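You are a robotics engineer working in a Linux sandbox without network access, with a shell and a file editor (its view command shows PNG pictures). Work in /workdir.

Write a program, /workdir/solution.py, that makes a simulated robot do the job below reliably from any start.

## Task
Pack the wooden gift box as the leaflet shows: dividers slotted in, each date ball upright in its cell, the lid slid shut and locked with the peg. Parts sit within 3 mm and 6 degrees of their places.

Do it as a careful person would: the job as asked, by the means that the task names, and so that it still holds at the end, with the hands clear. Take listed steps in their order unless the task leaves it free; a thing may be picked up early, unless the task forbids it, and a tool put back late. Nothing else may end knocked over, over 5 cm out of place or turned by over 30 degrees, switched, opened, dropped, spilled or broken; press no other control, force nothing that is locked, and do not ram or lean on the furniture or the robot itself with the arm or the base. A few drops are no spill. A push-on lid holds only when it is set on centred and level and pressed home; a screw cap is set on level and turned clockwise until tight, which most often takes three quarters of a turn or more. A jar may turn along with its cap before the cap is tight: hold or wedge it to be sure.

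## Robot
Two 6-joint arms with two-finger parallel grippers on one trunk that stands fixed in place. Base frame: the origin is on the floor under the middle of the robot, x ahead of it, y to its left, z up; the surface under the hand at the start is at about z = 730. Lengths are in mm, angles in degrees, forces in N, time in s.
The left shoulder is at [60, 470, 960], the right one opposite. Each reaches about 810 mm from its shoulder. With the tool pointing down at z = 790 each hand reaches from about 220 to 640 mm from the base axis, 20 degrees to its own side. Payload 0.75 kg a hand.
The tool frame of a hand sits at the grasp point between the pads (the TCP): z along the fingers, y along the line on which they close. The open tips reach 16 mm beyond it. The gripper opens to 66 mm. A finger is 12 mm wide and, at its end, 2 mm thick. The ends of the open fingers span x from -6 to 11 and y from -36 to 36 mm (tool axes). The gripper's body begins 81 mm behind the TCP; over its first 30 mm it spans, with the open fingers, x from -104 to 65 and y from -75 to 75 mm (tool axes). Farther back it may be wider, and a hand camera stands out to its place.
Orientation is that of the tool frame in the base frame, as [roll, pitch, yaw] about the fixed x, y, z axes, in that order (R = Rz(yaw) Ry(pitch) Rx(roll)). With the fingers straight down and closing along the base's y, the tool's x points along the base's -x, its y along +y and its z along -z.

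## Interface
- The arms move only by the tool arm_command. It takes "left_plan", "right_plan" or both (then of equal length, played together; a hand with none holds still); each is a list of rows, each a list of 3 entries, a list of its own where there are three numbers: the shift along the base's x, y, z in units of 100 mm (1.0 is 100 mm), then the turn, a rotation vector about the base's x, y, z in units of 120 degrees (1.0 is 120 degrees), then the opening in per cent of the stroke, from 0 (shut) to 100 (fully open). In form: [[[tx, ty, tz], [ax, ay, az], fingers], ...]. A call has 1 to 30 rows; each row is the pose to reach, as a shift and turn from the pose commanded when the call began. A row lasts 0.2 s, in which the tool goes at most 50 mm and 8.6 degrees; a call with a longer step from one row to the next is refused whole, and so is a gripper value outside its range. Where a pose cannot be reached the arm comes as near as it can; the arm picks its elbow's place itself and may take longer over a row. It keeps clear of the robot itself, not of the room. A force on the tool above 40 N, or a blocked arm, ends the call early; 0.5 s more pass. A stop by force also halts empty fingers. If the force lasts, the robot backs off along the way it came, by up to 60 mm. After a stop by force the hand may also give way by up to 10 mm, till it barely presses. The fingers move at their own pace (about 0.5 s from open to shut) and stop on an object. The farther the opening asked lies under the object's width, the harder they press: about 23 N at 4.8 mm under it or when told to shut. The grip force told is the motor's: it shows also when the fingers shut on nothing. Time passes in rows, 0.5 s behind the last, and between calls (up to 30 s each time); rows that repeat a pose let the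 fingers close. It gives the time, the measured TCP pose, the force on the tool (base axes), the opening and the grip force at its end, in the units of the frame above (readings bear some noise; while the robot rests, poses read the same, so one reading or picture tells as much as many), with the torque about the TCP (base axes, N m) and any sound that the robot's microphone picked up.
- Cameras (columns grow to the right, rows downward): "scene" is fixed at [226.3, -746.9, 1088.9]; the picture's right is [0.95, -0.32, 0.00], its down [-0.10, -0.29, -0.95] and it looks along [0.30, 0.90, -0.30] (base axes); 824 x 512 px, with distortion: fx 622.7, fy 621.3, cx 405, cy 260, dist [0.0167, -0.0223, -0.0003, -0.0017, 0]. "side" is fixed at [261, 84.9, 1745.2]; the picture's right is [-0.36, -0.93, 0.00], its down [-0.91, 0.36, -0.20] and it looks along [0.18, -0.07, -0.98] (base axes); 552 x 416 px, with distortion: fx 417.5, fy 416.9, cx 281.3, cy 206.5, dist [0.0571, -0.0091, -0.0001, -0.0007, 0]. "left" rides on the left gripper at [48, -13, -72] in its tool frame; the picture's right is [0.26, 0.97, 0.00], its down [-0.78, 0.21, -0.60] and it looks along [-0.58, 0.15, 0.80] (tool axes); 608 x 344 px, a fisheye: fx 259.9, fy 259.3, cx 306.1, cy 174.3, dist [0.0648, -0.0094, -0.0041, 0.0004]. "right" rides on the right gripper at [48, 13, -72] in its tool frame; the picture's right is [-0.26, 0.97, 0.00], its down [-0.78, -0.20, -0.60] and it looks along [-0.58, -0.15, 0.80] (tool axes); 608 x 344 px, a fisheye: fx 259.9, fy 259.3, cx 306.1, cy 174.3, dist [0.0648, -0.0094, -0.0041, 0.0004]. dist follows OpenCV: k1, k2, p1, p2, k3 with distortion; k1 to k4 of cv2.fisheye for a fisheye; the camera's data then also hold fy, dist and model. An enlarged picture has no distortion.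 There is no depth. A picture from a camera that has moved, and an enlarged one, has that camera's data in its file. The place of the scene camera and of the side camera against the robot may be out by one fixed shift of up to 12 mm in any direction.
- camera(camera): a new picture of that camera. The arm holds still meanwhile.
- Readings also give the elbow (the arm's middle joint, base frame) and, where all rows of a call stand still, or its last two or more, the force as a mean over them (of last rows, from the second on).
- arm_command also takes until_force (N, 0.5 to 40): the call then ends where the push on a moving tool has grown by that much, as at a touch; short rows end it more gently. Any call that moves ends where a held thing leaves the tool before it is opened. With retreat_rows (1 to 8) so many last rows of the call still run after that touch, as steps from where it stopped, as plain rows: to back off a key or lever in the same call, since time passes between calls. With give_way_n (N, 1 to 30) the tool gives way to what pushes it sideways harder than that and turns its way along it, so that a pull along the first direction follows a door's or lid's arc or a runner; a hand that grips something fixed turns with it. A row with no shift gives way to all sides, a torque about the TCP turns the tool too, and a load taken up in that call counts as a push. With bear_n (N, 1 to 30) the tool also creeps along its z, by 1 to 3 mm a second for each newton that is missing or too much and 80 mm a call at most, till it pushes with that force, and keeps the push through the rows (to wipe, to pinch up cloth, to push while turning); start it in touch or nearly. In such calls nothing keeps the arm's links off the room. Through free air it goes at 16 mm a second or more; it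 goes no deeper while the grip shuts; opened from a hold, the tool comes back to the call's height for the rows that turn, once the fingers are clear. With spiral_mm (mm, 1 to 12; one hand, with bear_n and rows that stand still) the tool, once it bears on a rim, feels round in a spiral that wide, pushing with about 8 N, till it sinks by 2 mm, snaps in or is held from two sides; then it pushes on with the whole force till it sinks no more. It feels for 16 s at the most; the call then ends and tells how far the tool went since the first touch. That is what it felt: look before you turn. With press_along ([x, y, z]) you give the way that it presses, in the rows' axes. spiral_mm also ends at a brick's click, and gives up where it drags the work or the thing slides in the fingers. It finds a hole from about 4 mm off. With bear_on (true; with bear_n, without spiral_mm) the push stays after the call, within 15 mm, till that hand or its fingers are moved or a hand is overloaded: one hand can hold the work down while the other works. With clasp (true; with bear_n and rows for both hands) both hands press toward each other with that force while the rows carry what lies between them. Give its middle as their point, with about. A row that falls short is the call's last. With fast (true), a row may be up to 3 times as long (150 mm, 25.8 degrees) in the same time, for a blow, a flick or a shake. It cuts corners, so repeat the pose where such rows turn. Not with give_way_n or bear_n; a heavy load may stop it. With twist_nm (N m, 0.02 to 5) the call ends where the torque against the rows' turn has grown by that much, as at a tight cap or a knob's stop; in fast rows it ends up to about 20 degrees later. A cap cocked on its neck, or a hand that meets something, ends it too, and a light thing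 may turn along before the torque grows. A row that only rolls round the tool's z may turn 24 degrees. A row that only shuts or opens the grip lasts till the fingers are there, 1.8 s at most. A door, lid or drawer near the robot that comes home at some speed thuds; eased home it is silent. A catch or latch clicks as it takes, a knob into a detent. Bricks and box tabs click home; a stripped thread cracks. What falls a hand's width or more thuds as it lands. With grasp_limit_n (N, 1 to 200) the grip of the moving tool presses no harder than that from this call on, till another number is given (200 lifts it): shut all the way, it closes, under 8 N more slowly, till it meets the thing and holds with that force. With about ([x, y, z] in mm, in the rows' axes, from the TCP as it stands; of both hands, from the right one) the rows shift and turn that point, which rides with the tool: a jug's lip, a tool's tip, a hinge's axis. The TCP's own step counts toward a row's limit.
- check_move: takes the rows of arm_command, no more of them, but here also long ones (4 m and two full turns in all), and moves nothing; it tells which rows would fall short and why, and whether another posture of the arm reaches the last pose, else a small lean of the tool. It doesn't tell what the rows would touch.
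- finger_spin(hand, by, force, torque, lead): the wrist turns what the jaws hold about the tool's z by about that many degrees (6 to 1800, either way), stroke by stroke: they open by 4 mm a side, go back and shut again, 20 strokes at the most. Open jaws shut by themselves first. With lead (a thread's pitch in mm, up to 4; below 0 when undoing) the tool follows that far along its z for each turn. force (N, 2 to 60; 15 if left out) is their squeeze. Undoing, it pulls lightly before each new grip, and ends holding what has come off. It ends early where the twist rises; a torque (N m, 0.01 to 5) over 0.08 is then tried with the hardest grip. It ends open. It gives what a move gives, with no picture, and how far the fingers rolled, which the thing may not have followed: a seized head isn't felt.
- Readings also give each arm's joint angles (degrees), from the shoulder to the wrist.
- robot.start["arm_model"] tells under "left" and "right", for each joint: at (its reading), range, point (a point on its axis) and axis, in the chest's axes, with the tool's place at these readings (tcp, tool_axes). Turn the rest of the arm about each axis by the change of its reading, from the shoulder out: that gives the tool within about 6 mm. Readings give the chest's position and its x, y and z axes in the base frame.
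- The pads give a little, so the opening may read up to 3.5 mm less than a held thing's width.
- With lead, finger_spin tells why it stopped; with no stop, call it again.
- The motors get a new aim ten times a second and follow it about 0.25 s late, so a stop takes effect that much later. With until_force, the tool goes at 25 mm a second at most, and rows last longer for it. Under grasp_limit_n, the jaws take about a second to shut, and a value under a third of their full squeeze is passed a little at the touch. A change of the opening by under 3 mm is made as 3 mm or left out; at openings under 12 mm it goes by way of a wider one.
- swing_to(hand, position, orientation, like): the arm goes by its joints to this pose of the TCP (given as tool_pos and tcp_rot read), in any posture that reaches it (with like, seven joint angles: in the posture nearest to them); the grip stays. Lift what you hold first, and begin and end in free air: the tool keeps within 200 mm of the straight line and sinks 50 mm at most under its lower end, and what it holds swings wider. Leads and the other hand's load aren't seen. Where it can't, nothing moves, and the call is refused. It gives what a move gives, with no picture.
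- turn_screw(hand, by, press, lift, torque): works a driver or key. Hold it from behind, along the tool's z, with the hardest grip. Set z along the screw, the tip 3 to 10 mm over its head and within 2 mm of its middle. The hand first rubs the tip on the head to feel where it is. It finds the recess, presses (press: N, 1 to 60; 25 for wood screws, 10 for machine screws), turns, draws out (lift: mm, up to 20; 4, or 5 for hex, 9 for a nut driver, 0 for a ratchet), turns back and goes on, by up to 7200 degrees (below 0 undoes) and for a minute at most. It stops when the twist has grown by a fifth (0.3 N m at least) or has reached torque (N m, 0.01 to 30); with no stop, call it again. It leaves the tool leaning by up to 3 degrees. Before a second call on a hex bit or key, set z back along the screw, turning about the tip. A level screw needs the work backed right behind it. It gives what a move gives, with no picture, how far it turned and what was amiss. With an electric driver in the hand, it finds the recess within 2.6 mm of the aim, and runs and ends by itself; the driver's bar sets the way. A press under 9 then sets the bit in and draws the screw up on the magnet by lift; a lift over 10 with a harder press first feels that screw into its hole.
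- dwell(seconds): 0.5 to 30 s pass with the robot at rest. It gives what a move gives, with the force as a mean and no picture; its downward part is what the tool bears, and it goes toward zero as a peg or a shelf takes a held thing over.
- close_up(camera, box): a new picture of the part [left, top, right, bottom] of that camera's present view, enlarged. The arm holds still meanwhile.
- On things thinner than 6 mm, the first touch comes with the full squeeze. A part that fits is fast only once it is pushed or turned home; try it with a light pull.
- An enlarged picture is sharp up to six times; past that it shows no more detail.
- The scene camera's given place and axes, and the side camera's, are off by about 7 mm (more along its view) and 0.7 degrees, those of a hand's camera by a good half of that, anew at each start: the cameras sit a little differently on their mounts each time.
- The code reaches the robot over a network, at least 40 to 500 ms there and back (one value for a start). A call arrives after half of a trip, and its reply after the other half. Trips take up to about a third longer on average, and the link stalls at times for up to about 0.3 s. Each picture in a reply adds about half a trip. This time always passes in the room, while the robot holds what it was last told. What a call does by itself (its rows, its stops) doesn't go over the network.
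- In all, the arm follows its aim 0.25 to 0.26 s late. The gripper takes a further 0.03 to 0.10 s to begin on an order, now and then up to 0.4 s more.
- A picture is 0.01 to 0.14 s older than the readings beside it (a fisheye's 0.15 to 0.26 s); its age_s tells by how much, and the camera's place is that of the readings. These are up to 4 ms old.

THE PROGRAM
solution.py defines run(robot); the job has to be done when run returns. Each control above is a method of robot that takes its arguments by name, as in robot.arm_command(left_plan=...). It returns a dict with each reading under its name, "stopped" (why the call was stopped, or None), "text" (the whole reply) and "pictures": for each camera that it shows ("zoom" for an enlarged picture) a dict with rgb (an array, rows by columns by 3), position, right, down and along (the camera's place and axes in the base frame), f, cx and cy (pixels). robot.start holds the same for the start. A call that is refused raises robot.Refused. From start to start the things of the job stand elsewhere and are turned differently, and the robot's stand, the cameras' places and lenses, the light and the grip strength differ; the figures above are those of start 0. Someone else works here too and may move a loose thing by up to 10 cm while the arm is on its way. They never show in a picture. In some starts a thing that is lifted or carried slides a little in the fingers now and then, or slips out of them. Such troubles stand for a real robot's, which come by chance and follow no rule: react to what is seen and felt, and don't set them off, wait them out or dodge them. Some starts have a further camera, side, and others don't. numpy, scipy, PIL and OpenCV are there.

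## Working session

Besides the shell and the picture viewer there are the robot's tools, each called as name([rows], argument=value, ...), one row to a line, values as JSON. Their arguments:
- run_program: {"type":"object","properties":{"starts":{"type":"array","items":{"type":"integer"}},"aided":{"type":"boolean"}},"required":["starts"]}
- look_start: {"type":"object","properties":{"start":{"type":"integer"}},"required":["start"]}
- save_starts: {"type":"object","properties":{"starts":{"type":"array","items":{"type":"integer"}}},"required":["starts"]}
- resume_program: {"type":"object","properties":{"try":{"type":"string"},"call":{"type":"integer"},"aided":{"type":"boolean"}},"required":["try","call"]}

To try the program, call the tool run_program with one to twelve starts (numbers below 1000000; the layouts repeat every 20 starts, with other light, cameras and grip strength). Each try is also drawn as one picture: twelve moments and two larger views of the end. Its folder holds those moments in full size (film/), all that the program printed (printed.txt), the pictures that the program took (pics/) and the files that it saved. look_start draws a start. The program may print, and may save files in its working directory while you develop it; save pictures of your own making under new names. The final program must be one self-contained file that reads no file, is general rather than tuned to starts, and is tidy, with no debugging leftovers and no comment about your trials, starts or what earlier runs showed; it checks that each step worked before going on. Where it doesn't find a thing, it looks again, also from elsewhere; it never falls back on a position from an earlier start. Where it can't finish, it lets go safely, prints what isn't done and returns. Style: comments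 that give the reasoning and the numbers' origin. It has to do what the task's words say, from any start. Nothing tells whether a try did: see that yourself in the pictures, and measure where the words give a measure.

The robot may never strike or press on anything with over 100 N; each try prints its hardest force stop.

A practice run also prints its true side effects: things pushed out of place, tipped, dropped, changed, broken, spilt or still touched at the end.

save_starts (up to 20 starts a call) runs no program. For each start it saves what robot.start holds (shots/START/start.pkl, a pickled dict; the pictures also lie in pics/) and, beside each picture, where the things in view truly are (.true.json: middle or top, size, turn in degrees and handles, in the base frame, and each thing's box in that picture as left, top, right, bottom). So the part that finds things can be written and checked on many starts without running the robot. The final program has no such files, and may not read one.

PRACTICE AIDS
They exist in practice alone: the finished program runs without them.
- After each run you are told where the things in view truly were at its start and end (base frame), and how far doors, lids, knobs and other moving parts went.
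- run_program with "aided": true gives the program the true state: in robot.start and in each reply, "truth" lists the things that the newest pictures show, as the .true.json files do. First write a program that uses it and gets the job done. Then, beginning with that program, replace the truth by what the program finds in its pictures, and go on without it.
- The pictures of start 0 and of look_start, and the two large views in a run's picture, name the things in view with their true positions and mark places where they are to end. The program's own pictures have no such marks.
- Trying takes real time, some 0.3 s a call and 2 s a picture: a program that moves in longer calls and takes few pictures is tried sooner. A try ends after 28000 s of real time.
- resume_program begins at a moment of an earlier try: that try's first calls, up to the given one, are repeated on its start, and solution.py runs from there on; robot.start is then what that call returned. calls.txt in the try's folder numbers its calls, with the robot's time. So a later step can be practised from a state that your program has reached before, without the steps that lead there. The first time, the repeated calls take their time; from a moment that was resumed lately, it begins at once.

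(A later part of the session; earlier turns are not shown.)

```bash
cd /workdir && cat src/c_shapes.py src/d_arm.py
```

```text
# ---------------------------------------------------------------- the things

# The box's frame lies on the table under the middle of the inside: x toward the far wall, y toward
# the low wall that the lid comes in over. Sizes are measured in hand camera pictures.
INSIDE_X, INSIDE_Y = 82.0, 91.0
FLOOR_Z, LINER_Z, SILL_Z, RIM_Z = 6.0, 30.0, 46.0, 55.0
SLOT_X, SLOT_Y = 26.5, 29.5


def box_blocks():
    """The empty box as it looks: its rounded edges show about 0.7 mm lower than the faces lie."""
    x, y, liner, slot = 81.7, 90.8, 3.6, 1.9
    blocks = [((-91, 91), (-99.9, 105.1), (0, 5), WALNUT),
              ((liner - x, x - liner), (liner - y, y - liner), (5, 5.9), FELT),
              ((-91, 91), (-99.9, -y), (0, 54.2), WALNUT),
              ((-91, 91), (y, 105.1), (0, 45.3), WALNUT)]
    for s in (-1, 1):
        blocks += [((s * x, s * 91), (-99.9, 89.5), (0, 54.2), WALNUT),
                   ((s * 86, s * 91), (89.5, 105.1), (0, 49.2), WALNUT)]
        for span in ((-x, -SLOT_X - slot), (slot - SLOT_X, SLOT_X - slot), (SLOT_X + slot, x)):
            blocks.append((span, (s * (y - liner), s * y), (5.9, 29.3), BIRCH))
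        for span in ((-y, -SLOT_Y - slot), (slot - SLOT_Y, SLOT_Y - slot), (SLOT_Y + slot, y)):
            blocks.append(((s * (x - liner), s * x), span, (5.9, 29.3), BIRCH))
    return blocks


class FingerOutline:
    """The three straight edges of each finger's outline as its own camera sees them (tool frame).

    The numbers come from fitting these edges in pictures at several openings.
    """

    def __init__(self, opening):
        lines = [((9.1, 1.3, 16), (15.2, 15.3, -15), 24), ((9.1, 0.1, 16), (-0.8, 0.1, 16), 10),
                 ((-0.8, 0.1, 16), (-7.8, 2.0, -4), 24)]
        points, along, inside = [], [], []
        for side, (start, end, count) in itertools.product((-1, 1), lines):
            start, end, middle = (np.array([start, end, (4, 3, 0)]) + (0, opening / 2, 0)) * (1, side, 1)
            points += list(start + np.outer(np.linspace(0.1, 0.92, count), end - start))
            along += [unit(end - start)] * count
            inside += [middle] * count
        self.points, self.along, self.inside = np.array(points), np.array(along), np.array(inside)

    def edges(self, view, pose, others=()):
        pixels = view.pixels(put(pose, self.points))
        ahead = view.pixels(put(pose, self.points + 0.1 * self.along))
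        normals = unit(ahead - pixels)[:, ::-1] * (1, -1)
        outward = pixels - view.pixels(put(pose, self.inside))
        normals *= np.sign((normals * outward).sum(1))[:, None]
        step = COLOURS[TABLE] - np.log([53.0, 53.0, 54.0])  # wood against the fingers' grey
        return self.points, pixels, normals, np.tile(step, (len(pixels), 1))


def hand_shape(opening):
    """The fingers as stacks of blocks, a little too large: what they may hide (tool frame)."""
    blocks = []
    for side in (-1, 1):
        for low, high in zip((11, 5, -2, -10, -20, -30, -45), (17, 11, 5, -2, -10, -20, -30)):
            back = 16 - low
            blocks.append(((-2 - 0.35 * back, 10.5 + 0.2 * back + 9 * (low < -30)),
                           (side * (opening / 2 - 1), side * (opening / 2 + min(2 + 0.45 * back, 24))),
                           (low, high), ANY))
        blocks.append(((-25, 30), (side * (opening / 2 - 1), side * (opening / 2 + 24)), (-81, -36), ANY))
    return Shape(blocks)


# A divider's frame lies in the middle of its lower edge, x along it.
DIVIDER_HEIGHT = 24.0


def divider_blocks(long):
    """A 3 mm board with two 4 mm notches: from the top in a long one, from below in a short one."""
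    half, notch, solid = (90.5, SLOT_Y, (0, 12)) if long else (81.5, SLOT_X, (12, 24))
    spans = (-half, -notch - 2), (2 - notch, notch - 2), (notch + 2, half)
    return ([(span, (-1.5, 1.5), (0, 24), BIRCH) for span in spans]
            + [((x - 2, x + 2), (-1.5, 1.5), solid, BIRCH) for x in (-notch, notch)])


# A ball's frame lies under the middle of its paper cup, a peg's at its tip.
BALL_MIDDLE, BALL_RADIUS, CUP_RIM = 17.5, 15.5, 15.0
PEG_NECK, PEG_TOP = 26.0, 40.0


def ball_shape(flavour):
    dome = [(BALL_MIDDLE + BALL_RADIUS * np.sin(a), BALL_RADIUS * np.cos(a))
            for a in np.radians(np.arange(-30, 90, 6))]
    return Round([[(0, 11.5), (CUP_RIM, 17.2)], dome], flavour)


def peg_shape(sunk):
    """The brass peg, standing that deep in a hole."""
    head = [(PEG_NECK, 4), (PEG_NECK + 2, 7), (PEG_TOP - 2, 7), (PEG_TOP, 5)]
    return Round([head, [(sunk, 2.4), (PEG_NECK, 2.4)]][:1 + (sunk < PEG_NECK)], BRASS)


# The lid's frame is the box's, when the lid is shut.
PANE_TOP, BAR_TOP, BAR_Y, NOSE_Y = 49.0, 60.0, 98.0, -94.0
HOLE = shift(-53.3, BAR_Y, BAR_TOP)


def lid_blocks():
    """What shows of the lid: the gold line round its window, and the bar that is its handle."""
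    blocks = [((-81, 81), (91, 105), (SILL_Z, BAR_TOP), ANY)]
    for s in (-1, 1):
        blocks += [((s * 74.6, s * 77.4), (-77, 77), (PANE_TOP, PANE_TOP + 0.05), GOLD),
                   ((-72, 72), (s * 79.4, s * 82.2), (PANE_TOP, PANE_TOP + 0.05), GOLD)]
    return blocks


# ---------------------------------------------------------------- the arms

DOWN = turn(y=180)  # the tool with its fingers straight down, closing along y
STROKE = 66.0
JOINTS = [0, 1, 3, 4, 5, 6]  # the third of the seven readings belongs to no joint


class Trouble(Exception):
    """A step can't go on as planned."""


def aim(x, y, z, yaw=0.0, tilt=0.0, roll=0.0):
    """A tool pose: the camera looks along yaw, and tilt swings the fingertips that way."""
    return shift(x, y, z) @ turn(z=yaw) @ turn(y=-tilt) @ turn(x=roll) @ DOWN


class Chain:
    """An arm's kinematics, from the model that the robot gives."""

    def __init__(self, start, side):
        model = start["arm_model"][side]
        chest = shift(*start["chest position"])
        self.rest = np.array(model["at"])[JOINTS]
        self.range = np.array(model["range"])[JOINTS]
        self.points = put(chest, model["point"])[JOINTS]
        self.axes = unit(np.array(model["axis"])[JOINTS])
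        self.tool = chest @ shift(*model["tcp"])
        self.tool[:3, :3] = Rotation.from_matrix(np.array(model["tool_axes"]).T).as_matrix()

    def forward(self, angles):
        """The tool's pose and its Jacobian (mm and degrees for each degree of a joint)."""
        pose, axes, points = np.eye(4), [], []
        for axis, point, angle in zip(self.axes, self.points, angles - self.rest):
            axes.append(pose[:3, :3] @ axis)
            points.append(put(pose, point))
            pose = pose @ shift(*point) @ turn(*(axis * angle)) @ shift(*-point)
        pose = pose @ self.tool
        return pose, np.c_[np.radians(np.cross(axes, pose[:3, 3] - np.array(points))), axes].T

    def inverse(self, goal, angles):
        """Joint angles for the pose, from a guess; None where the arm is too short."""
        angles = np.array(angles, float)
        for _ in range(40):
            pose, jacobian = self.forward(angles)
            error = gap(goal, pose)
            if np.abs(error).max() < 1e-3:
                return angles
            change = np.linalg.solve(jacobian.T @ jacobian + 1e-4 * np.eye(6), jacobian.T @ error)
            angles += change * min(1, 12 / np.abs(change).max())
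        return None


class Arm:
    """One arm, steered joint by joint.

    Two faults of the joints are made up for. Their readings are off by some degrees: offset, found
    from pictures of the box. And each stops short of its command by a lag that depends on the way
    it came: bias and play, learnt from every free move.
    """

    def __init__(self, robot, side):
        self.robot, self.side = robot, side
        self.sign = 1 if side == "left" else -1
        self.chain = Chain(robot.start, side)
        self.offset = np.zeros(6)
        self.play = np.array([0.11, 0.8, 0.35, 0.2, 0.15, 0.15])  # half the dead band, degrees
        self.bias = np.array([0, -1.1, -0.45, 0, 0, 0])  # its middle: shoulder and elbow sag
        self.fingers = 100.0
        self.read(robot.start)
        self.command = self.pose
        self.whole = View(robot.start["pictures"][side])
        self.eye = inv(self.pose) @ self.whole.pose

    @property
    def pose(self):
        return self.chain.forward(self.angles + self.offset)[0]

    def read(self, reply):
        self.reply = reply
        told = shift(*reply[self.side + "_tool_pos"])
        told[:3, :3] = Rotation.from_euler("xyz", reply[self.side + "_tcp_rot"], degrees=True).as_matrix()
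        # The pose is told more finely than the joint angles are.
        coarse = np.array(reply[self.side + "_joint angles"])[JOINTS]
        fine = self.chain.inverse(told, coarse)
        self.angles = coarse if fine is None else fine
        self.opening = reply[self.side + "_opening"]

    def solve(self, goal, guess=None):
        """Joint readings that put the tool at goal; None if that leaves no room for the lag."""
        guess = self.angles if guess is None else guess
        angles = self.chain.inverse(goal, guess + self.offset)
        if angles is None:
            return None
        angles = angles - self.offset
        low, high = self.chain.range.T
        # A nearly straight elbow (under 15 degrees) answers small moves with large swings.
        return angles if (angles > low + 3).all() and (angles < high - 2).all() and angles[2] > 15 else None

    def reaches(self, goal):
        """Whether the arm gets there with 12 mm to spare."""
        away = goal[:3, 3] - self.chain.points[1]
        goal = shift(*(12 * unit(away))) @ goal
        # The wrist, 200 mm behind the tool, never gets 610 mm from the shoulder: a quick first test.
        near = norm(put(goal, (0, 0, -200)) - self.chain.points[1]) < 610
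        return near and self.solve(goal) is not None

    def swing(self, goal):
        """Go to a pose given outright; after that the commanded pose is known exactly."""
        reply = self.robot.swing_to(
            hand=self.side, position=goal[:3, 3].tolist(),
            orientation=Rotation.from_matrix(goal[:3, :3]).as_euler("xyz", degrees=True).tolist())
        self.command = goal
        self.read(reply)

    def send(self, poses, **options):
        """Command the poses, one a row."""
        for first in range(0, len(poses), 30):
            batch = poses[first:first + 30]
            gaps = [gap(pose, self.command) for pose in batch]
            rows = [[(g[:3] / 100).tolist(), (g[3:] / 120).tolist(), self.fingers] for g in gaps]
            self.read(self.robot.arm_command(**{self.side + "_plan": rows}, **options))
            self.command = batch[-1]
            why = self.reply["stopped"]
            if why:
                self.swing(self.chain.forward(self.angles + self.bias)[0])
                raise Trouble(f"the {self.side} arm was stopped: {why}")

    def follow(self, path, free=True):
        """Run through rows of joint angles, each joint's command led by its lag."""
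        rows, lead, last = [], np.zeros(6), self.angles
        for angles in path:
            # Moves under a quarter of an encoder step (0.09 degrees) aren't worth setting off.
            moving = np.abs(angles - last) > 0.02
            lead = np.where(moving, np.sign(angles - last), lead)
            last = np.where(moving, angles, last)
            rows.append(angles + self.bias + lead * self.play)
        # Once the arm has caught up, the command goes back to mid-band, where it doesn't creep.
        before, pulled = self.angles, rows[-1]
        rows += [pulled, pulled, path[-1] + self.bias]
        self.send([self.chain.forward(row)[0] for row in rows])
        if free:
            # A joint that ran shows its lag; one that stuck only shows that its lag is larger.
            miss = pulled - self.angles - self.bias - lead * self.play
            ran = lead * (self.angles - before) > 0.1
            miss = np.clip(miss * (ran | (miss * lead > 0)) * np.abs(lead), -0.6, 0.6)
            self.bias += 0.45 * miss
            self.play = np.clip(self.play + 0.15 * miss * lead, 0.08, 1.5)

    def move(self, *goals, pace=30.0, free=True):
        """Go along straight lines through the goals, pace mm or 5 degrees a row at most."""
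        path, pose = [self.angles], self.pose
        for goal in goals:
            six = gap(goal, pose)
            count = int(max(1, np.ceil(norm(six[:3]) / pace), np.ceil(norm(six[3:]) / 5)))
            for k in range(1, count + 1):
                path.append(self.solve(moved(pose, six * k / count), path[-1]))
                if path[-1] is None:
                    raise Trouble(f"the {self.side} arm doesn't reach {goal[:3, 3].round()}")
            pose = goal
        self.follow(path[1:], free)

    def settle(self, goal, within=0.5, height=1.0, tries=5):
        """Trim the pose till it is that near to goal, sideways and in height.

        Shoulder and elbow move in jerks of about 1 mm. While the height is right they stay put
        and the wrist trims the place, at the cost of a few tenths of a degree of lean.
        """
        for _ in range(tries):
            pose, jacobian = self.chain.forward(self.angles + self.offset)
            error = gap(goal, pose)
            if norm(error[:2]) < within and abs(error[2]) < height and abs(error[5]) < 0.5 * within:
                return
            weights = np.array([1, 1, 0.3, 0.5, 0.5, 2])
            joints = [0, 3, 4, 5]
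            trim = np.zeros(6)
            trim[joints] = np.linalg.lstsq(jacobian[:, joints] * weights[:, None], error * weights, None)[0]
            left = error - jacobian @ trim
            if abs(left[2]) < height and norm(left[3:]) < 0.8:
                self.follow([self.angles + trim])
            else:
                self.move(goal)

    def grip(self, opening, **options):
        self.fingers = 100 * opening / STROKE
        self.send([self.command] * 3, **options)

    def rise(self, by):
        self.move(shift(z=by) @ self.pose, pace=15)

    def look(self, at=None, size=344):
        """A picture from the hand camera, or size pixels square of it round a point, enlarged."""
        camera = self.pose @ self.eye
        if at is None:
            view = View(self.robot.camera(camera=self.side)["pictures"][self.side])
        else:
            corner = np.clip(self.whole.pixels(put(inv(camera), at)) - size / 2, 0,
                             (self.whole.width - size, self.whole.height - size)).astype(int)
            part = corner.tolist() + (corner + size).tolist()
            view = View(self.robot.close_up(camera=self.side, box=part)["pictures"]["zoom"])
        view.pose = camera
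        view.hands = [(hand_shape(self.opening), self.pose)]
        return view

    def calibrate_eye(self):
        """Find the camera's true place on the hand from the outline of the open fingers."""
        view = self.look(put(self.pose, (0, 0, 12)), 240)  # the part that holds both tips
        view.blind[:] = 0
        fit = view.fit(FingerOutline(self.opening), self.pose, [3, 3, 4, 0.3, 0.3, 0.3])
        if fit.share > 0.65:
            self.eye = inv(fit.pose) @ view.pose
        return fit.share > 0.65


def calibrate_joints(arms, sightings, place):
    """Set the joint offsets under which all sightings show one thing standing level on the table.

    A sighting holds the arm, its joint readings, and the fitted pose in the tool's frame with its
    standard errors. place is a guess of the thing's pose; the better one is returned.
    """
    def misfit(values):
        thing = place @ shift(*values[:2]) @ turn(z=values[2])
        offsets = values[3:].reshape(-1, 6)
        # The offsets are known to turn the tool by some degrees yet shift it only by some mm.
        rows = [(offsets / [1.5, 1, 1, 4, 4, 4]).ravel()]
        for arm, angles, seen, spread in sightings:
            tool = arm.chain.forward(angles + offsets[arms.index(arm)])[0]
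            rows.append(gap(tool @ seen, thing) / (spread + [0.7, 0.7, 0.7, 0.2, 0.2, 0.2]))
            rows.append(gap(tool, arm.chain.forward(angles)[0])[:3] / 30)
        return np.concatenate(rows)

    first = np.concatenate([np.zeros(3)] + [arm.offset for arm in arms])
    values = least_squares(misfit, first, loss="soft_l1", ftol=1e-3).x
    for arm, offset in zip(arms, values[3:].reshape(-1, 6)):
        arm.offset = offset
    return place @ shift(*values[:2]) @ turn(z=values[2])
```

```bash
cd /workdir && cat src/e_find.py
```

```text
# ---------------------------------------------------------------- finding things

TABLE_Z = 730.0
TRAY_Z = 740.0  # top of the tray and of the board


def upright(pose, z):
    """The level pose at height z with the same place and heading."""
    return shift(pose[0, 3], pose[1, 3], z) @ turn(z=heading(pose))


def blobs(mask, least):
    """(area, centre pixel) of the patches of a mask, the largest first."""
    _, _, stats, centres = cv2.connectedComponentsWithStats(mask.astype(np.uint8))
    found = [(area, centre) for area, centre in zip(stats[1:, 4], centres[1:]) if area >= least]
    return sorted(found, key=lambda blob: -blob[0])


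def find_box(view, shape, others=()):
    """Look for the box anywhere in a view, from its felt floor: the one broad yellow patch."""
    colour, usable, places = view.map(TABLE_Z + 15, (470, 30), 260, 2.0)
    red, green, blue = np.moveaxis(np.log(colour), -1, 0)
    yellow = 2 * green - red - blue
    # Felt lies about 0.6 above any of the woods in this measure, whatever the camera's tint.
    felt = usable & (yellow > np.median(yellow[usable]) + 0.3)
    felt = cv2.morphologyEx(felt.astype(np.uint8), cv2.MORPH_OPEN, np.ones((3, 3), np.uint8))
    felt = cv2.morphologyEx(felt, cv2.MORPH_CLOSE, np.ones((9, 9), np.uint8))
    best = Fit(np.eye(4))
    for _, (col, row) in blobs(felt, 800)[:2]:
        x, y, _ = places[int(row), int(col)]
        for angle in (0, -12, 12, -24, 24):
            fit = view.fit(shape, shift(x, y, TABLE_Z) @ turn(z=angle), [12, 12, 10, 3.5, 3.5, 5], others)
            if fit.count * fit.share > best.count * best.share:
                best = fit
            if best.share > 0.78 and best.count > 250:
                return best
    return best


def divider_kind(view, pose):
    """Where along pose's x a divider has its middle, and whether it is long, from its top edge."""
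    ticks = np.arange(-140.0, 141)
    lines = np.stack(np.meshgrid(ticks, [0, -12, 12], [DIVIDER_HEIGHT - 0.5]), -1)[:, :, 0]
    pixels = view.pixels(put(inv(view.pose) @ pose, lines))
    top, one, other = np.log(view.sample(view.colour, pixels)[..., 1])
    # Birch is about 0.8 above walnut in this measure.
    pale = (np.clip(top - np.minimum(one, other), 0, 0.7) - 0.35) * view.usable(pixels[0])
    off = np.abs(ticks[95:-95, None] - ticks)
    scores = np.array([(off < 81.5) @ pale, ((off < 90.5) & (abs(off - SLOT_Y) > 2)) @ pale])
    long, index = np.unravel_index(scores.argmax(), scores.shape)
    return ticks[95 + index], bool(long)


def find_dividers(view, middle):
    """Fits (with whether it is a long one) of the dividers that stand near middle."""
    colour, usable, places = view.map(TRAY_Z + DIVIDER_HEIGHT - 3, middle, 170)
    green = cv2.GaussianBlur(np.log(colour[..., 1]), (0, 0), 1.0)
    size = len(green)
    scores = []
    for angle in range(-30, 31, 2):
        # Turned so that a divider runs along a row, it is a pale ridge about 160 mm long.
        spin = cv2.getRotationMatrix2D((size // 2, size // 2), -angle, 1)
        turned = cv2.warpAffine(green, spin, (size, size))
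        valid = cv2.warpAffine(usable.astype(np.float32), spin, (size, size))
        ridge = turned - np.maximum(np.roll(turned, 10, 0), np.roll(turned, -10, 0))
        score = cv2.blur(np.clip(ridge, -0.1, 0.4) * valid, (171, 1))
        scores.append(cv2.warpAffine(score, spin, (size, size), flags=cv2.WARP_INVERSE_MAP))
    scores = np.array(scores)
    shapes = {long: Shape(divider_blocks(long), WALNUT, 2.0) for long in (True, False)}
    found = []
    while len(found) < 4 and scores.max() > 0.12:
        index, row, col = np.unravel_index(scores.argmax(), scores.shape)
        guess = shift(*places[row, col, :2], TRAY_Z) @ turn(z=90 + 2 * index - 30)
        guess = view.fit(shapes[False], guess, [0.1, 3, 1, 1, 0.3, 1.5]).pose
        along, long = divider_kind(view, guess)
        fit = view.fit(shapes[long], guess @ shift(along), [2, 1, 2, 1, 0.5, 0.5], enough=0.85)
        if fit.share > 0.6 and fit.count > 60:
            found.append((fit, long))
        local = np.abs(put(inv(guess), places))
        scores[:, (local[..., 0] < 170) & (local[..., 1] < 14)] = 0
    return found


def find_round(view, shape, height, radius, middle, half, others=()):
    """Fits of the round things of one kind that stand near middle, the best first.

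    On the level plane through them they show as spots that differ from all their sides alike.
    """
    colour, usable, places = view.map(TRAY_Z + height, middle, half, 1.5)
    colour = cv2.GaussianBlur(np.log(colour), (0, 0), radius / 6)
    step = COLOURS[shape.own] - COLOURS[BIRCH]
    misfits = []
    for angle in np.radians(np.arange(0, 360, 30)):
        by = np.rint(1.1 * radius * np.array([np.cos(angle), np.sin(angle)])).astype(int)
        error = colour - np.roll(colour, by, (0, 1)) - step
        misfits.append(np.minimum((error @ SCATTER * error).sum(2) / (step @ SCATTER @ step), 1))
    misfit = cv2.GaussianBlur(np.where(usable, np.mean(misfits, 0), 1), (0, 0), radius / 5)
    fits = []
    for _ in range(5):
        row, col = np.unravel_index(misfit.argmin(), misfit.shape)
        if misfit[row, col] > 0.6:
            break
        guess = shift(*places[row, col, :2], TRAY_Z)
        fit = view.fit(shape, guess, [4, 4, 1, 0.1, 0.1, 0.1], others, enough=0.6)
        if fit.share > 0.5 and fit.count > 20:
            fits.append(fit)
        misfit[norm(places - places[row, col], axis=2) < 2 * radius] = 1
    return fits


def find_lid(view, shape, middle, others=()):
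    """Look for the lid near middle, from its gold line: a thin, bright, yellow rectangle."""
    height = 753.0  # the pane's top, on the tray's rails
    colour, usable, places = view.map(height, middle, 240, 1.5)
    red, green, blue = np.moveaxis(np.log(colour), -1, 0)
    line = cv2.morphologyEx(2 * green - blue, cv2.MORPH_TOPHAT, np.ones((7, 7), np.uint8))
    line = cv2.GaussianBlur(np.clip(line * usable, 0, 1), (0, 0), 1.5)
    tries = []
    for angle in range(-42, 43, 3):
        corners = put(turn(z=angle), [(-76, -81, 0), (76, -81, 0), (76, 81, 0), (-76, 81, 0)])
        frame = cv2.polylines(np.zeros((161, 161), np.float32),
                              [np.rint(80 + corners[:, 1::-1] / 1.5).astype(np.int32)], True, 1)
        score = cv2.filter2D(line, -1, frame, borderType=cv2.BORDER_CONSTANT)
        x, y, _ = places[np.unravel_index(score.argmax(), score.shape)]
        tries.append((score.max(), x, y, angle))
    _, x, y, angle = max(tries)
    return view.fit(shape, shift(x, y, height - PANE_TOP) @ turn(z=angle), [5, 5, 4, 1, 1, 2], others)
```

```bash
cd /workdir && cat src/f_job.py
```

```text
# ---------------------------------------------------------------- the job

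# The leaflet's view from above, as (row from near to far, column from right to left).
CELLS = {COCONUT: [(1, 1), (0, 0), (-1, -1)], PISTACHIO: [(-1, 1), (0, -1), (1, 0)],
         COCOA: [(1, -1), (-1, 0), (0, 1)]}
NAMES = {COCONUT: "coconut", PISTACHIO: "pistachio", COCOA: "cocoa"}
WORK = shift(378, 28, TABLE_Z)
PARK = {"left": aim(420, 350, 920, -90), "right": aim(440, -260, 900, 10)}


def log(*a): print(*a)


class Packer:
    def __init__(self, robot):
        self.left, self.right = Arm(robot, "left"), Arm(robot, "right")
        self.box = self.home = None
        self.blocks = box_blocks()
        self.box_shape = Shape(self.blocks)
        self.packed = []  # (shape, pose in the box) of the balls that are in

    # -------- the box

    def around(self):
        return [(self.box_shape, self.box)] + [(shape, self.box @ at) for shape, at in self.packed]

    def see_box(self, view, doubt=2.0, others=()):
        fit = view.fit(self.box_shape, self.box, [doubt, doubt, 1.5, 0.6, 0.6, 0.6 * doubt],
                       self.around()[1:] + list(others))
        note('box', view, fit, self.box)
        if fit.share < 0.5 or fit.count < 60:
            raise Trouble("the box isn't where it was")
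        self.box = fit.pose

    def calibrate(self):
        left, right = self.left, self.right
        left.swing(aim(440, 110, 950, 0, -10))
        right.swing(aim(420, -300, 900))
        for arm in (left, right):
            log(arm.calibrate_eye(), arm.eye[:3, 3])
        fit = find_box(left.look(), self.box_shape)
        self.box, sightings = upright(fit.pose, TABLE_Z), []

        def sight(arm, fit):
            log('sight %.2f' % fit.share, fit.count)
            if fit.share < 0.7:
                raise Trouble("the box isn't seen well")
            sightings.append((arm, arm.angles, inv(arm.pose) @ fit.pose, fit.spread))
            self.box = calibrate_joints([left, right], sightings, self.box)

        sight(left, fit)
        for pose in (aim(-110, 60, 170, -25), aim(-70, 30, 130, -90, 15), aim(-20, 150, 150, -80)):
            left.move(shift(*self.box[:3, 3]) @ pose)
            sight(left, left.look().fit(self.box_shape, self.box, [6, 6, 3, 1, 1, 2]))
        left.move(PARK["left"])
        right.move(shift(*self.box[:3, 3]) @ aim(-110, -130, 170, 45, 10))
        sight(right, find_box(right.look(), self.box_shape))
        for pose in (aim(-130, -50, 130, 10, 25), aim(-30, -140, 130, 90, 20)):
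            right.move(shift(*self.box[:3, 3]) @ pose)
            sight(right, right.look().fit(self.box_shape, self.box, [6, 6, 3, 1, 1, 2]))
        right.move(PARK["right"])
        self.home = self.box
        log(left.offset, right.offset, self.box[:3, 3], heading(self.box))

    def fetch_box(self):
        arm = self.left
        grip = aim(-86.5, 0, 47, -90, 15)
        arm.grip(30)
        arm.move(self.box @ shift(z=45) @ grip)
        self.see_box(arm.look(), 4)
        arm.move(self.box @ grip, pace=12)
        arm.settle(self.box @ grip, 1.5, 2)
        arm.grip(0, grasp_limit_n=200)
        # The arm trails its command by some mm under the drag.
        goal = shift(*(5 * unit(WORK[:3, 3] - self.box[:3, 3]))) @ WORK
        arm.move(goal @ inv(upright(self.box, TABLE_Z)) @ arm.pose, pace=8, free=False)
        arm.grip(30)
        arm.rise(60)
        arm.grip(STROKE)
        self.box = WORK
        arm.move(WORK @ aim(0, 100, 150, -90))
        self.see_box(arm.look(), 5)
        log('box at', self.box[:3, 3], heading(self.box))

    # -------- dividers

    def add_divider(self, long, side):
        arm = self.left
        shape = Shape(divider_blocks(long), WALNUT, 1.5)
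        slot = (shift(side * SLOT_X, 0, FLOOR_Z) @ turn(z=90) if long
                else shift(0, side * SLOT_Y, FLOOR_Z) @ turn(z=180))
        arm.move(aim(385, 330, 910, -90, -10))
        view = arm.look((390, 300, 760))
        found = find_dividers(view, (390, 300))
        log([(kind, round(fit.share, 2)) for fit, kind in found])
        found = [fit.pose for fit, kind in found if kind == long]
        place = upright(max(found, key=lambda pose: pose[0, 3]), TRAY_Z)
        grip = shift(-3, 0, 26) @ turn(x=180)
        arm.move(shift(z=45) @ place @ grip)
        view = arm.look()
        fit = view.fit(shape, place, [3, 3, 2, 0.5, 0.5, 1])
        note('div', view, fit, place)
        place = fit.pose
        arm.grip(22)
        arm.move(place @ grip, pace=12)
        arm.settle(place @ grip, 1, 1)
        arm.grip(0)
        held = inv(arm.pose) @ place
        arm.rise(50)
        view = arm.look(put(arm.pose, (30, 0, 10)), 160)
        fit = view.fit(shape, arm.pose @ held, [2, 1, 1, 1, 1, 1])
        note('held', view, fit, arm.pose @ held)
        held = inv(arm.pose) @ fit.pose

        def measure(doubt):
            nonlocal held
            view = arm.look(put(arm.pose, (20, -8, 16)))
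            self.see_box(view, doubt, [(shape, arm.pose @ held)])
            fit = view.fit(shape, arm.pose @ held, [1.5, 0.3, 0.5, 0.2, 0.4, 0.2], self.around())
            note('held', view, fit, arm.pose @ held)
            return fit.pose

        def goal(height, yaw=0):
            return self.box @ slot @ shift(z=height) @ turn(z=yaw)

        arm.move(shift(z=20) @ arm.pose, goal(60, 15) @ inv(held))
        held = inv(arm.pose) @ measure(3)
        arm.move(goal(28, 15) @ inv(held), pace=10)
        arm.settle(goal(26.5, 15) @ inv(held), 0.6, 1.2)
        for _ in range(3):
            now = measure(1.5)
            if abs(gap(inv(goal(0)) @ now, np.eye(4))[0]) < 0.5:
                break
            arm.settle(goal(26.5, 15) @ inv(now) @ arm.pose, 0.3, 1.5, 2)
        arm.move(shift(*now[:3, 3]) @ turn(*rotvec(goal(0))) @ inv(now) @ arm.pose, free=False)
        for attempt in range(4):
            for _ in range(6):
                now = measure(1.5)
                error = gap(inv(goal(26)) @ now, np.eye(4))
                log('  err', error)
                if abs(error[1]) + 1.5 * abs(error[5]) < 0.5 and abs(error[2]) < 1.8:
                    break
                arm.settle(goal(26) @ inv(now) @ arm.pose, 0.15, 1.8, 1)
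            arm.grip(12)
            arm.grip(0)
            log('opening', arm.opening)
            if arm.opening < 0.8:
                break
            arm.rise(2)
        arm.rise(40)
        arm.grip(STROKE)
        arm.move(self.box @ aim(-60, 70, 130, -45))
        view = arm.look(put(self.box, (0, 0, 20)), 260)
        self.see_box(view, 2, [(shape, goal(0))])
        fit = view.fit(shape, goal(0), [0.5, 0.5, 6, 1, 2, 0.3], self.around())
        note('seated', view, fit, goal(0))
        for xs, ys, zs, material in divider_blocks(long):
            corners = put(slot, np.array([xs, ys, zs]).T).round(3)
            self.blocks.append((*corners.T, material))
        self.box_shape = Shape(self.blocks)

    # -------- balls

    def plan_ball(self, ball, cell):
        """Grips (in the ball's frame) to take the ball by and to set it down by."""
        arm = self.right
        backs = np.arange(0, 46, 1.5)
        fingers = np.array([(x, side * (18.8 + 0.45 * b), 16 - b) for b in backs for side in (-1, 1)
                            for x in (-0.8 - 0.42 * b, 9.1 + 0.22 * b)])

        def grip(yaw, tilt, roll):
            return aim(0, 0, CUP_RIM, yaw, tilt, roll) @ shift(-4, 0, -12)

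        def room(angles):
            points = put(shift(z=3) @ grip(*angles), fingers)
            x, y, z = put(cell, points).T
            aside = np.c_[25 - abs(points[:, 0]), 28 - abs(points[:, 1]),
                          INSIDE_X - abs(x), INSIDE_Y + y, INSIDE_Y - y]
            above = z[:, None] - [LINER_Z, LINER_Z, RIM_Z, RIM_Z, SILL_Z]
            clear = np.hypot(aside.clip(0), above.clip(0)) + np.maximum(aside, above).clip(None, 0)
            return clear.min() - 0.05 * abs(angles[2]) - 0.005 * abs(angles[0] - 20)

        shoulder = arm.chain.points[1]
        facing = np.degrees(np.arctan2(*(ball[:3, 3] - shoulder)[1::-1]))
        options = itertools.product(range(-40, 100, 10), range(-10, 31, 5), (-5, 0, 5))
        for angles in sorted(options, key=room, reverse=True)[:150]:
            take = grip(facing, *angles[1:])
            if arm.reaches(self.box @ cell @ grip(*angles)) and arm.reaches(ball @ take):
                log('plan', angles, round(room(angles), 1))
                return take, angles[0] - facing
        raise Trouble("a ball or its cell is out of reach")

    def add_ball(self, flavour, row, column):
        arm = self.right
        shape = ball_shape(flavour)
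        cell = shift(53 * row, 59 * column, FLOOR_Z)
        arm.move(aim(450, -230, 890, 10))
        found = find_round(arm.look(), shape, 18, 16.5, (500, -220), 200, self.around())
        found = [fit.pose for fit in found if np.abs(put(inv(self.box), fit.pose[:3, 3])[:2]).max() > 95]
        place = min(found, key=lambda pose: norm(pose[:3, 3] - arm.chain.points[1]))
        grip, spin = self.plan_ball(place, cell)
        arm.grip(52)
        arm.move(shift(z=45) @ place @ grip)
        view = arm.look(put(place, (0, 0, 18)))
        fit = view.fit(shape, place, [4, 4, 1, 0.1, 0.1, 0.1])
        note('ball', view, fit, place)
        place = fit.pose
        arm.move(place @ grip, pace=12)
        arm.settle(place @ grip, 0.8, 1)
        arm.grip(0, grasp_limit_n=4)
        log('grip', arm.opening, arm.reply['right_grasp_force'])
        held = inv(arm.pose) @ place
        arm.rise(58)
        view = arm.look(put(arm.pose, (10, 0, 10)))
        fit = view.fit(shape, arm.pose @ held, [2, 2, 1, 0.1, 0.1, 0.1])
        note('held', view, fit, arm.pose @ held)
        held = inv(arm.pose) @ fit.pose

        def goal(height):
            return self.box @ cell @ shift(z=height) @ turn(z=spin)

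        def measure(doubt):
            view = arm.look(put(arm.pose, (10, 0, 16)))
            self.see_box(view, doubt, [(shape, arm.pose @ held)])
            fit = view.fit(shape, arm.pose @ held, [1.5, 1.5, 0.7, 0.1, 0.1, 0.1], self.around())
            note('held', view, fit, arm.pose @ held)
            return fit.pose

        arm.move(goal(62) @ inv(held))
        arm.move(goal(40) @ inv(held), pace=12)
        held = inv(arm.pose) @ measure(3)
        arm.move(goal(12) @ inv(held), pace=8)
        arm.settle(goal(12) @ inv(held), 0.6, 2)
        arm.move(goal(2) @ inv(held), pace=5, free=False)
        for _ in range(3):
            now = measure(1.5)
            error = gap(now, goal(2))
            log('  err', error)
            if norm(error[:2]) < 0.9 and abs(error[2]) < 1.5:
                break
            arm.settle(goal(2) @ inv(now) @ arm.pose, 0.3, 1.5, 1)
        arm.grip(39)
        arm.rise(45)
        view = arm.look(put(goal(0), (0, 0, 18)))
        self.see_box(view, 2, [(shape, goal(0))])
        fit = view.fit(shape, goal(0), [2, 2, 0.3, 0.1, 0.1, 0.1], self.around())
        note('placed', view, fit, goal(0))
        self.packed.append((shape, inv(self.box) @ fit.pose))
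        arm.rise(30)

    # -------- lid and peg

    def close_lid(self):
        arm, helper = self.left, self.right
        shape = Shape(lid_blocks(), WALNUT)
        arm.grip(STROKE)
        arm.move(aim(510, 370, 910, -90))
        view = arm.look()
        fit = find_lid(view, shape, (540, 300))
        note('lid', view, fit, shift(550, 300, 704))
        place = upright(fit.pose, fit.pose[2, 3])
        grip = aim(0, BAR_Y, PANE_TOP + 2.5) @ shift(-4, 0, -16)
        arm.move(shift(z=45) @ place @ grip)
        view = arm.look()
        fit = view.fit(shape, place, [3, 3, 2, 0.6, 0.6, 1])
        note('lid', view, fit, place)
        place = fit.pose
        arm.grip(30)
        arm.move(place @ grip, pace=12)
        arm.settle(place @ grip, 1, 1)
        view = arm.look()
        fit = view.fit(shape, place, [2, 2, 2, 0.6, 0.6, 1])
        note('lid', view, fit, place)
        place = fit.pose
        arm.grip(0, grasp_limit_n=200)
        log('grip', arm.opening)
        held = inv(arm.pose) @ place
        arm.rise(45)
        view = arm.look()
        fit = view.fit(shape, arm.pose @ held, [2, 2, 2, 2, 1, 1])
        note('lid', view, fit, arm.pose @ held)
        held = inv(arm.pose) @ fit.pose
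        mine = self.box
        helper.grip(STROKE)
        helper.move(self.box @ aim(0, -10, 130, 90, 25))

        def goal(out, height, dip=0.0):
            """The lid that far out of the box, its nose that high and dipped by dip degrees."""
            return shift(0, NOSE_Y + out, SILL_Z + height) @ turn(x=dip) @ shift(0, -NOSE_Y, -SILL_Z)

        def measure(doubt):
            """The lid's pose in the box's frame, from the other hand's camera."""
            nonlocal mine
            guess = inv(mine) @ arm.pose @ held
            view = helper.look(put(self.box, (0, 100, 46)), 260)
            self.see_box(view, 2, [(shape, self.box @ guess)])
            fit = view.fit(shape, self.box @ guess, [doubt, doubt, doubt, 0.5 * doubt, 0.3 * doubt, 0.3 * doubt], self.around())
            note('lid', view, fit, self.box @ guess)
            now = inv(self.box) @ fit.pose
            mine = arm.pose @ held @ inv(now)
            return now

        arm.move(mine @ goal(215, 15) @ inv(held), pace=20)
        measure(4)
        for out, height, dip, tolerance in ((194, 7, 1.5, 0.5), (194, -1, 1.5, 0.6), (170, 0, 1, 9), (130, 0.3, 0, 9), (70, 0.3, 0, 9)):
            want = goal(out, height, dip)
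            arm.move(mine @ want @ inv(held), pace=6, free=height > 2)
            for _ in range(6):
                now = measure(1.5)
                nose = put(now, (0, NOSE_Y, SILL_Z)) - put(want, (0, NOSE_Y, SILL_Z))
                log('  nose', out, nose, gap(now, want)[3:], arm.reply['left_contact_force'])
                if abs(nose[0]) < tolerance and abs(nose[1]) < 4 * tolerance and abs(heading(now)) < tolerance:
                    break
                arm.settle(mine @ want @ inv(held), 0.2, 2, 1)
        helper.move(self.box @ aim(0, -125, 110, 90, 10))
        helper.move(self.box @ aim(0, -112, 40, 90, 10), pace=15)
        arm.grip(24)
        arm.move(mine @ goal(-9, 1.5) @ inv(held), pace=6, free=False)
        log('pushed', gap(arm.pose, mine @ goal(0, 1.5) @ inv(held)), arm.reply['left_contact_force'])
        arm.move(shift(y=3) @ arm.pose, free=False)
        arm.rise(50)
        arm.grip(STROKE)
        arm.move(PARK["left"])
        helper.move(shift(y=-10) @ helper.pose, shift(y=-10, z=90) @ helper.pose)
        helper.move(self.box @ aim(0, -50, 150, 90, 15))
        view = helper.look(put(self.box, (0, 0, 46)), 300)
        self.see_box(view, 5, [(shape, self.box)])
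        fit = view.fit(shape, self.box, [1, 4, 1, 0.3, 0.3, 0.3], self.around())
        note('lid', view, fit, self.box)
        self.packed.append((shape, inv(self.box) @ fit.pose))

    def lock(self):
        arm = self.right
        lid = self.packed[-1][0]
        arm.move(aim(370, -300, 890, 10))
        standing, shape = peg_shape(12), peg_shape(0)
        view = arm.look()
        place = find_round(view, standing, 32, 8, (400, -260), 160, self.around())[0].pose
        shoulder = arm.chain.points[1]
        facing, there = (np.degrees(np.arctan2(*(pose[:3, 3] - shoulder)[1::-1])) for pose in (place, self.box @ HOLE))
        for tilt in range(15, 36, 3):
            grip = aim(0, 0, 35, facing, tilt) @ shift(-4, 0, -12)
            if arm.reaches(self.box @ HOLE @ turn(z=there - facing) @ grip):
                break
        log('tilt', tilt)
        arm.grip(34)
        arm.move(shift(z=35) @ place @ grip)
        view = arm.look(put(place, (0, 0, 25)), 160)
        fit = view.fit(standing, place, [3, 3, 1, 0.5, 0.5, 0.1])
        note('peg', view, fit, place)
        place = fit.pose
        arm.move(place @ grip, pace=10)
        arm.settle(place @ grip, 0.8, 1)
        view = arm.look(put(place, (0, 0, 25)), 160)
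        fit = view.fit(standing, place, [2, 2, 1.5, 0.5, 0.5, 0.1])
        note('peg', view, fit, place)
        place = fit.pose
        arm.grip(0, grasp_limit_n=200)
        log('grip', arm.opening)
        held = inv(arm.pose) @ place
        arm.rise(70)
        view = arm.look(put(arm.pose @ held, (0, 0, 20)), 160)
        fit = view.fit(shape, arm.pose @ held, [1.5, 1.5, 1.5, 2, 2, 0.1])
        note('peg', view, fit, arm.pose @ held)
        held = inv(arm.pose) @ fit.pose

        def goal(height):
            return self.box @ HOLE @ shift(z=height) @ turn(z=there - facing)

        def measure(doubt):
            view = arm.look(put(goal(0), (10, -15, 0)))
            self.see_box(view, doubt, [(shape, arm.pose @ held)])
            fit = view.fit(lid, self.box, [1, 1, 1, 0.3, 0.3, 0.3], self.around()[:-1] + [(shape, arm.pose @ held)])
            note('lid', view, fit, self.box)
            fit = view.fit(shape, arm.pose @ held, [0.7, 0.7, 0.5, 1, 1, 0.1], self.around())
            note('peg', view, fit, arm.pose @ held)
            return fit.pose

        arm.move(goal(22) @ inv(held))
        measure(4)
        arm.move(goal(3) @ inv(held), pace=8)
        for _ in range(6):
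            now = measure(1.5)
            error = gap(now, goal(3))
            log('  err', error)
            if norm(error[:2]) < 0.6 and abs(error[2]) < 2:
                break
            arm.settle(moved(arm.pose, np.r_[-error[:3], 0, 0, 0]), 0.2, 2, 1)
        arm.move(shift(z=-8) @ arm.pose, pace=3, free=False)
        log('  err', gap(measure(1.5), goal(0)), arm.reply['right_contact_force'])
        arm.move(shift(z=-15) @ arm.pose, pace=4, free=False)
        log('  err', gap(measure(1.5), goal(0)), arm.reply['right_contact_force'])
        arm.grip(24)
        arm.rise(40)
```

```bash
cd /workdir && cat dev/rec.py dev/e7.py dev/mk.sh dev/rs.sh dev/lib.py dev/v.py; ls runs
```

```text
import pickle,base64,traceback
np.set_printoptions(precision=2,suppress=True,linewidth=200)
REC={}
CALLS=[0]
class Counted:
    def __init__(s,r): s.r=r; s.start=r.start; s.Refused=r.Refused
    def __getattr__(s,n):
        f=getattr(s.r,n)
        def g(**k):
            CALLS[0]+=1; return f(**k)
        return g
def keep(name,v,**kw):
    d=dict(v.__dict__); d['hands']=[p for _,p in v.hands]; d.pop('colour'); d.pop('blind'); d.update(kw); REC[name]=d
def note(tag,view,fit,prior):
    n=f'{CALLS[0]}{tag}'; keep(n,view,fit=fit.pose,prior=prior)
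    print(' ',n,'%.2f'%fit.share,fit.count,gap(inv(prior)@fit.pose,np.eye(4)).round(1))
def scene(robot,name,p,half=130):
    v=SCENE[0]; c=v.pixels(put(inv(v.pose),np.array(p,float))); d=norm(v.pose[:3,3]-p); h=half*v.focal[0]/d
    r=robot.close_up(camera='scene',box=[int(c[0]-h),int(c[1]-h*.62),int(c[0]+h),int(c[1]+h*.62)]); keep(name,View(r['pictures']['zoom'])); return r
def truth(robot,name,r=None):
    r=r or robot.camera(camera='scene'); print('  T',[(t['name'][:5],t['centre'],t['yaw'],t['tilt']) for t in r.get('truth',[]) if any(n in t['name'] for n in name.split()) and -80<t['centre'][1]<160])
SCENE=[None]
def small(v):
    return dict(rgb=np.zeros((v.height,v.width,3),np.uint8),f=v.focal[0],fy=v.focal[1],cx=v.centre[0]+.5*v.fisheye,cy=v.centre[1]+.5*v.fisheye,dist=v.dist,model='fisheye' if v.fisheye else '',position=v.pose[:3,3],right=v.pose[:3,0],down=v.pose[:3,1],along=v.pose[:3,2])
def save(job,name):
    import zlib
    st={k:v for k,v in job.__dict__.items() if k not in('left','right','box_shape','packed','lid_shape')}
    st['packed']=[(getattr(s,'own',None),p) for s,p in job.packed]
    for A in (job.left,job.right):
        d={k:v for k,v in A.__dict__.items() if k not in('robot','chain','whole','reply')}; d['chain']=A.chain.__dict__; d['whole']=small(A.whole); st[A.side]=d
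    st['scene']=small(SCENE[0]); st['calls']=CALLS[0]
    open(f'state_{name}.txt','w').write(base64.b64encode(zlib.compress(pickle.dumps(st))).decode()); print('STATE',name,CALLS[0])
def restore(robot,txt):
    import zlib
    st=pickle.loads(zlib.decompress(base64.b64decode(txt))); job=Packer.__new__(Packer)
    SCENE[0]=View(st.pop('scene')); CALLS[0]=st.pop('calls')
    for side in ('left','right'):
        d=st.pop(side); A=Arm.__new__(Arm); A.__dict__.update(d); A.robot=robot; A.chain=Chain.__new__(Chain); A.chain.__dict__.update(d['chain']); A.whole=View(d['whole']); setattr(job,side,A)
    job.__dict__.update(st); job.box_shape=Shape(job.blocks); job.packed=[(ball_shape(o) if o else Shape(lid_blocks(),WALNUT),p) for o,p in job.packed]
    return job
REC['moves']=[]
_follow=Arm.follow
def follow(self,path,*a,**k):
    d=dict(side=self.side,before=self.angles.copy(),path=np.array(path),bias=self.bias.copy(),play=self.play.copy(),call=CALLS[0],free=(a+(k.get('free',True),))[0])
    _follow(self,path,*a,**k); d['after']=self.angles.copy(); d['force']=self.reply[self.side+'_contact_force']; REC['moves'].append(d)
Arm.follow=follow
def run(robot):
    robot=Counted(robot)
    if 'STATE' in globals(): job=restore(robot,STATE)
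    else: SCENE[0]=View(robot.start['pictures']['scene']); job=Packer(robot)
    try: exp(robot,job)
    except Exception: traceback.print_exc(limit=-3,file=__import__('sys').stdout)
    finally: pickle.dump(REC,open('out.pkl','wb'))
def exp(robot,job):
    if CALLS[0]==0:
        job.calibrate(); job.fetch_box(); save(job,"box")
    if len(job.blocks)<30:
        for k,(long,side) in enumerate(((True,1),(True,-1),(False,-1),(False,1))):
            job.add_divider(long,side); truth(robot,'box divider'); save(job,f'd{k}')
    if len(job.packed)==0: job.left.move(PARK['left'])
    for fl in (COCONUT,PISTACHIO,COCOA)[len(job.packed)//3:]:
        for c in CELLS[fl]:
            job.add_ball(fl,*c); print('  in box',job.packed[-1][1][:2,3]-(53*c[0],59*c[1]))
        save(job,NAMES[fl])
    if len(job.packed)==9:
        job.close_lid(); truth(robot,'box lid'); save(job,'lid')
    job.lock(); truth(robot,'box lid peg')
#!/bin/bash
# usage: mk.sh experiment.py  -> solution.py = library + experiment
cat /workdir/src/[a-y]_*.py "$@" > /workdir/solution.py
#!/bin/bash
# usage: rs.sh run state experiment
(cat /workdir/src/[a-y]_*.py /workdir/dev/rec.py; echo "STATE='$(cat /workdir/runs/$1/state_$2.txt)'"; cat $3) > /workdir/solution.py
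grep "STATE $2 " /workdir/runs/$1/printed.txt
import glob,pickle,sys,time,json,os
sys.path.insert(0,'/workdir/dev')
for f in sorted(glob.glob('/workdir/src/[a-y]_*.py')): exec(compile(open(f).read(),f,'exec'))
from mont import mont
np.set_printoptions(precision=2,suppress=True,linewidth=200)
def draw(v,items,scale=1,gain=1.3,crop=None,others=()):
    im=np.clip(v.rgb*gain,0,255).astype(np.uint8); x0=y0=0
    if crop: x0,y0,x1,y1=crop; im=im[y0:y1,x0:x1]
    im=np.ascontiguousarray(cv2.resize(im,None,fx=scale,fy=scale,interpolation=cv2.INTER_CUBIC))
    for shape,T in items:
        P,px,n,st=shape.edges(v,T,others)
        if not len(P): continue
        off,found=edge_offsets(v,px,n,st,2)
        for u,ok in zip((px-[x0,y0]+.5)*scale-.5,found&(abs(off)<1)):
            if 0<=u[0]<im.shape[1]-1 and 0<=u[1]<im.shape[0]-1: im[int(round(u[1])),int(round(u[0]))]=(0,255,255) if ok else (255,0,255)
    return im
def load(path):
    out={}
    for k,d in pickle.load(open(path if path.endswith('pkl') else path+'/out.pkl','rb')).items():
        if not isinstance(d,dict) or 'rgb' not in d: out[k]=d; continue
        v=View(dict(rgb=d['rgb'],f=1,cx=0,cy=0,position=[0,0,0],right=[1,0,0],down=[0,1,0],along=[0,0,1]))
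        for a,b in d.items(): setattr(v,{'fit':'fitted'}.get(a,a),b)
        v.tool=v.hands[0] if v.hands else None; v.hands=[]
        out[k]=v
    return out
def show(v,items=(),**kw): return draw(v,[(s,inv(v.pose)@p) for s,p in items],**kw)
def fitw(im,w): return cv2.resize(im,(w,int(im.shape[0]*w/im.shape[1])),interpolation=cv2.INTER_AREA)
def pic(path):
    d=json.load(open(path.replace('.png','.json'))); d['rgb']=cv2.imread(path)[:,:,::-1].copy(); return View(d)
from lib import *
def sheet(run,names,shapes={},w=400,cols=3,state=None):
    R=load(f'runs/{run}'); ims=[]
    blocks=box_blocks()
    for long,side in ((True,1),(True,-1),(False,-1),(False,1)):
        slot=(shift(side*SLOT_X,0,FLOOR_Z)@turn(z=90) if long else shift(0,side*SLOT_Y,FLOOR_Z)@turn(z=180))
        for xs,ys,zs,m in divider_blocks(long): blocks.append((*put(slot,np.array([xs,ys,zs]).T).round(3).T,m))
    sh=dict(box=Shape(blocks),ball=ball_shape(COCONUT),held=ball_shape(COCONUT),placed=ball_shape(COCONUT),lid=Shape(lid_blocks(),WALNUT),peg=peg_shape(0)); sh.update(shapes)
    for n in names:
        v=R[n]; k=n.lstrip('0123456789'); it=[(sh[k],v.fitted)] if k in sh and hasattr(v,'fitted') else []
        im=fitw(show(v,it,gain=1.2),w) if w<500 else show(v,it,gain=1.2,scale=w/v.width)
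        cv2.putText(im,n,(4,14),0,.5,(255,255,255)); ims.append(im)
    mont(ims,cols,'pics/m.png')
if __name__=='__main__': sheet(sys.argv[1],sys.argv[4:],w=int(sys.argv[2]),cols=int(sys.argv[3]))
002_start0
003_start0
004_start9
005_start17
005_start9
006_start15
006_start3
007_start3
008_start3
009_start3
010_start3
011_start3
012_start3
013_start3
014_start3
```

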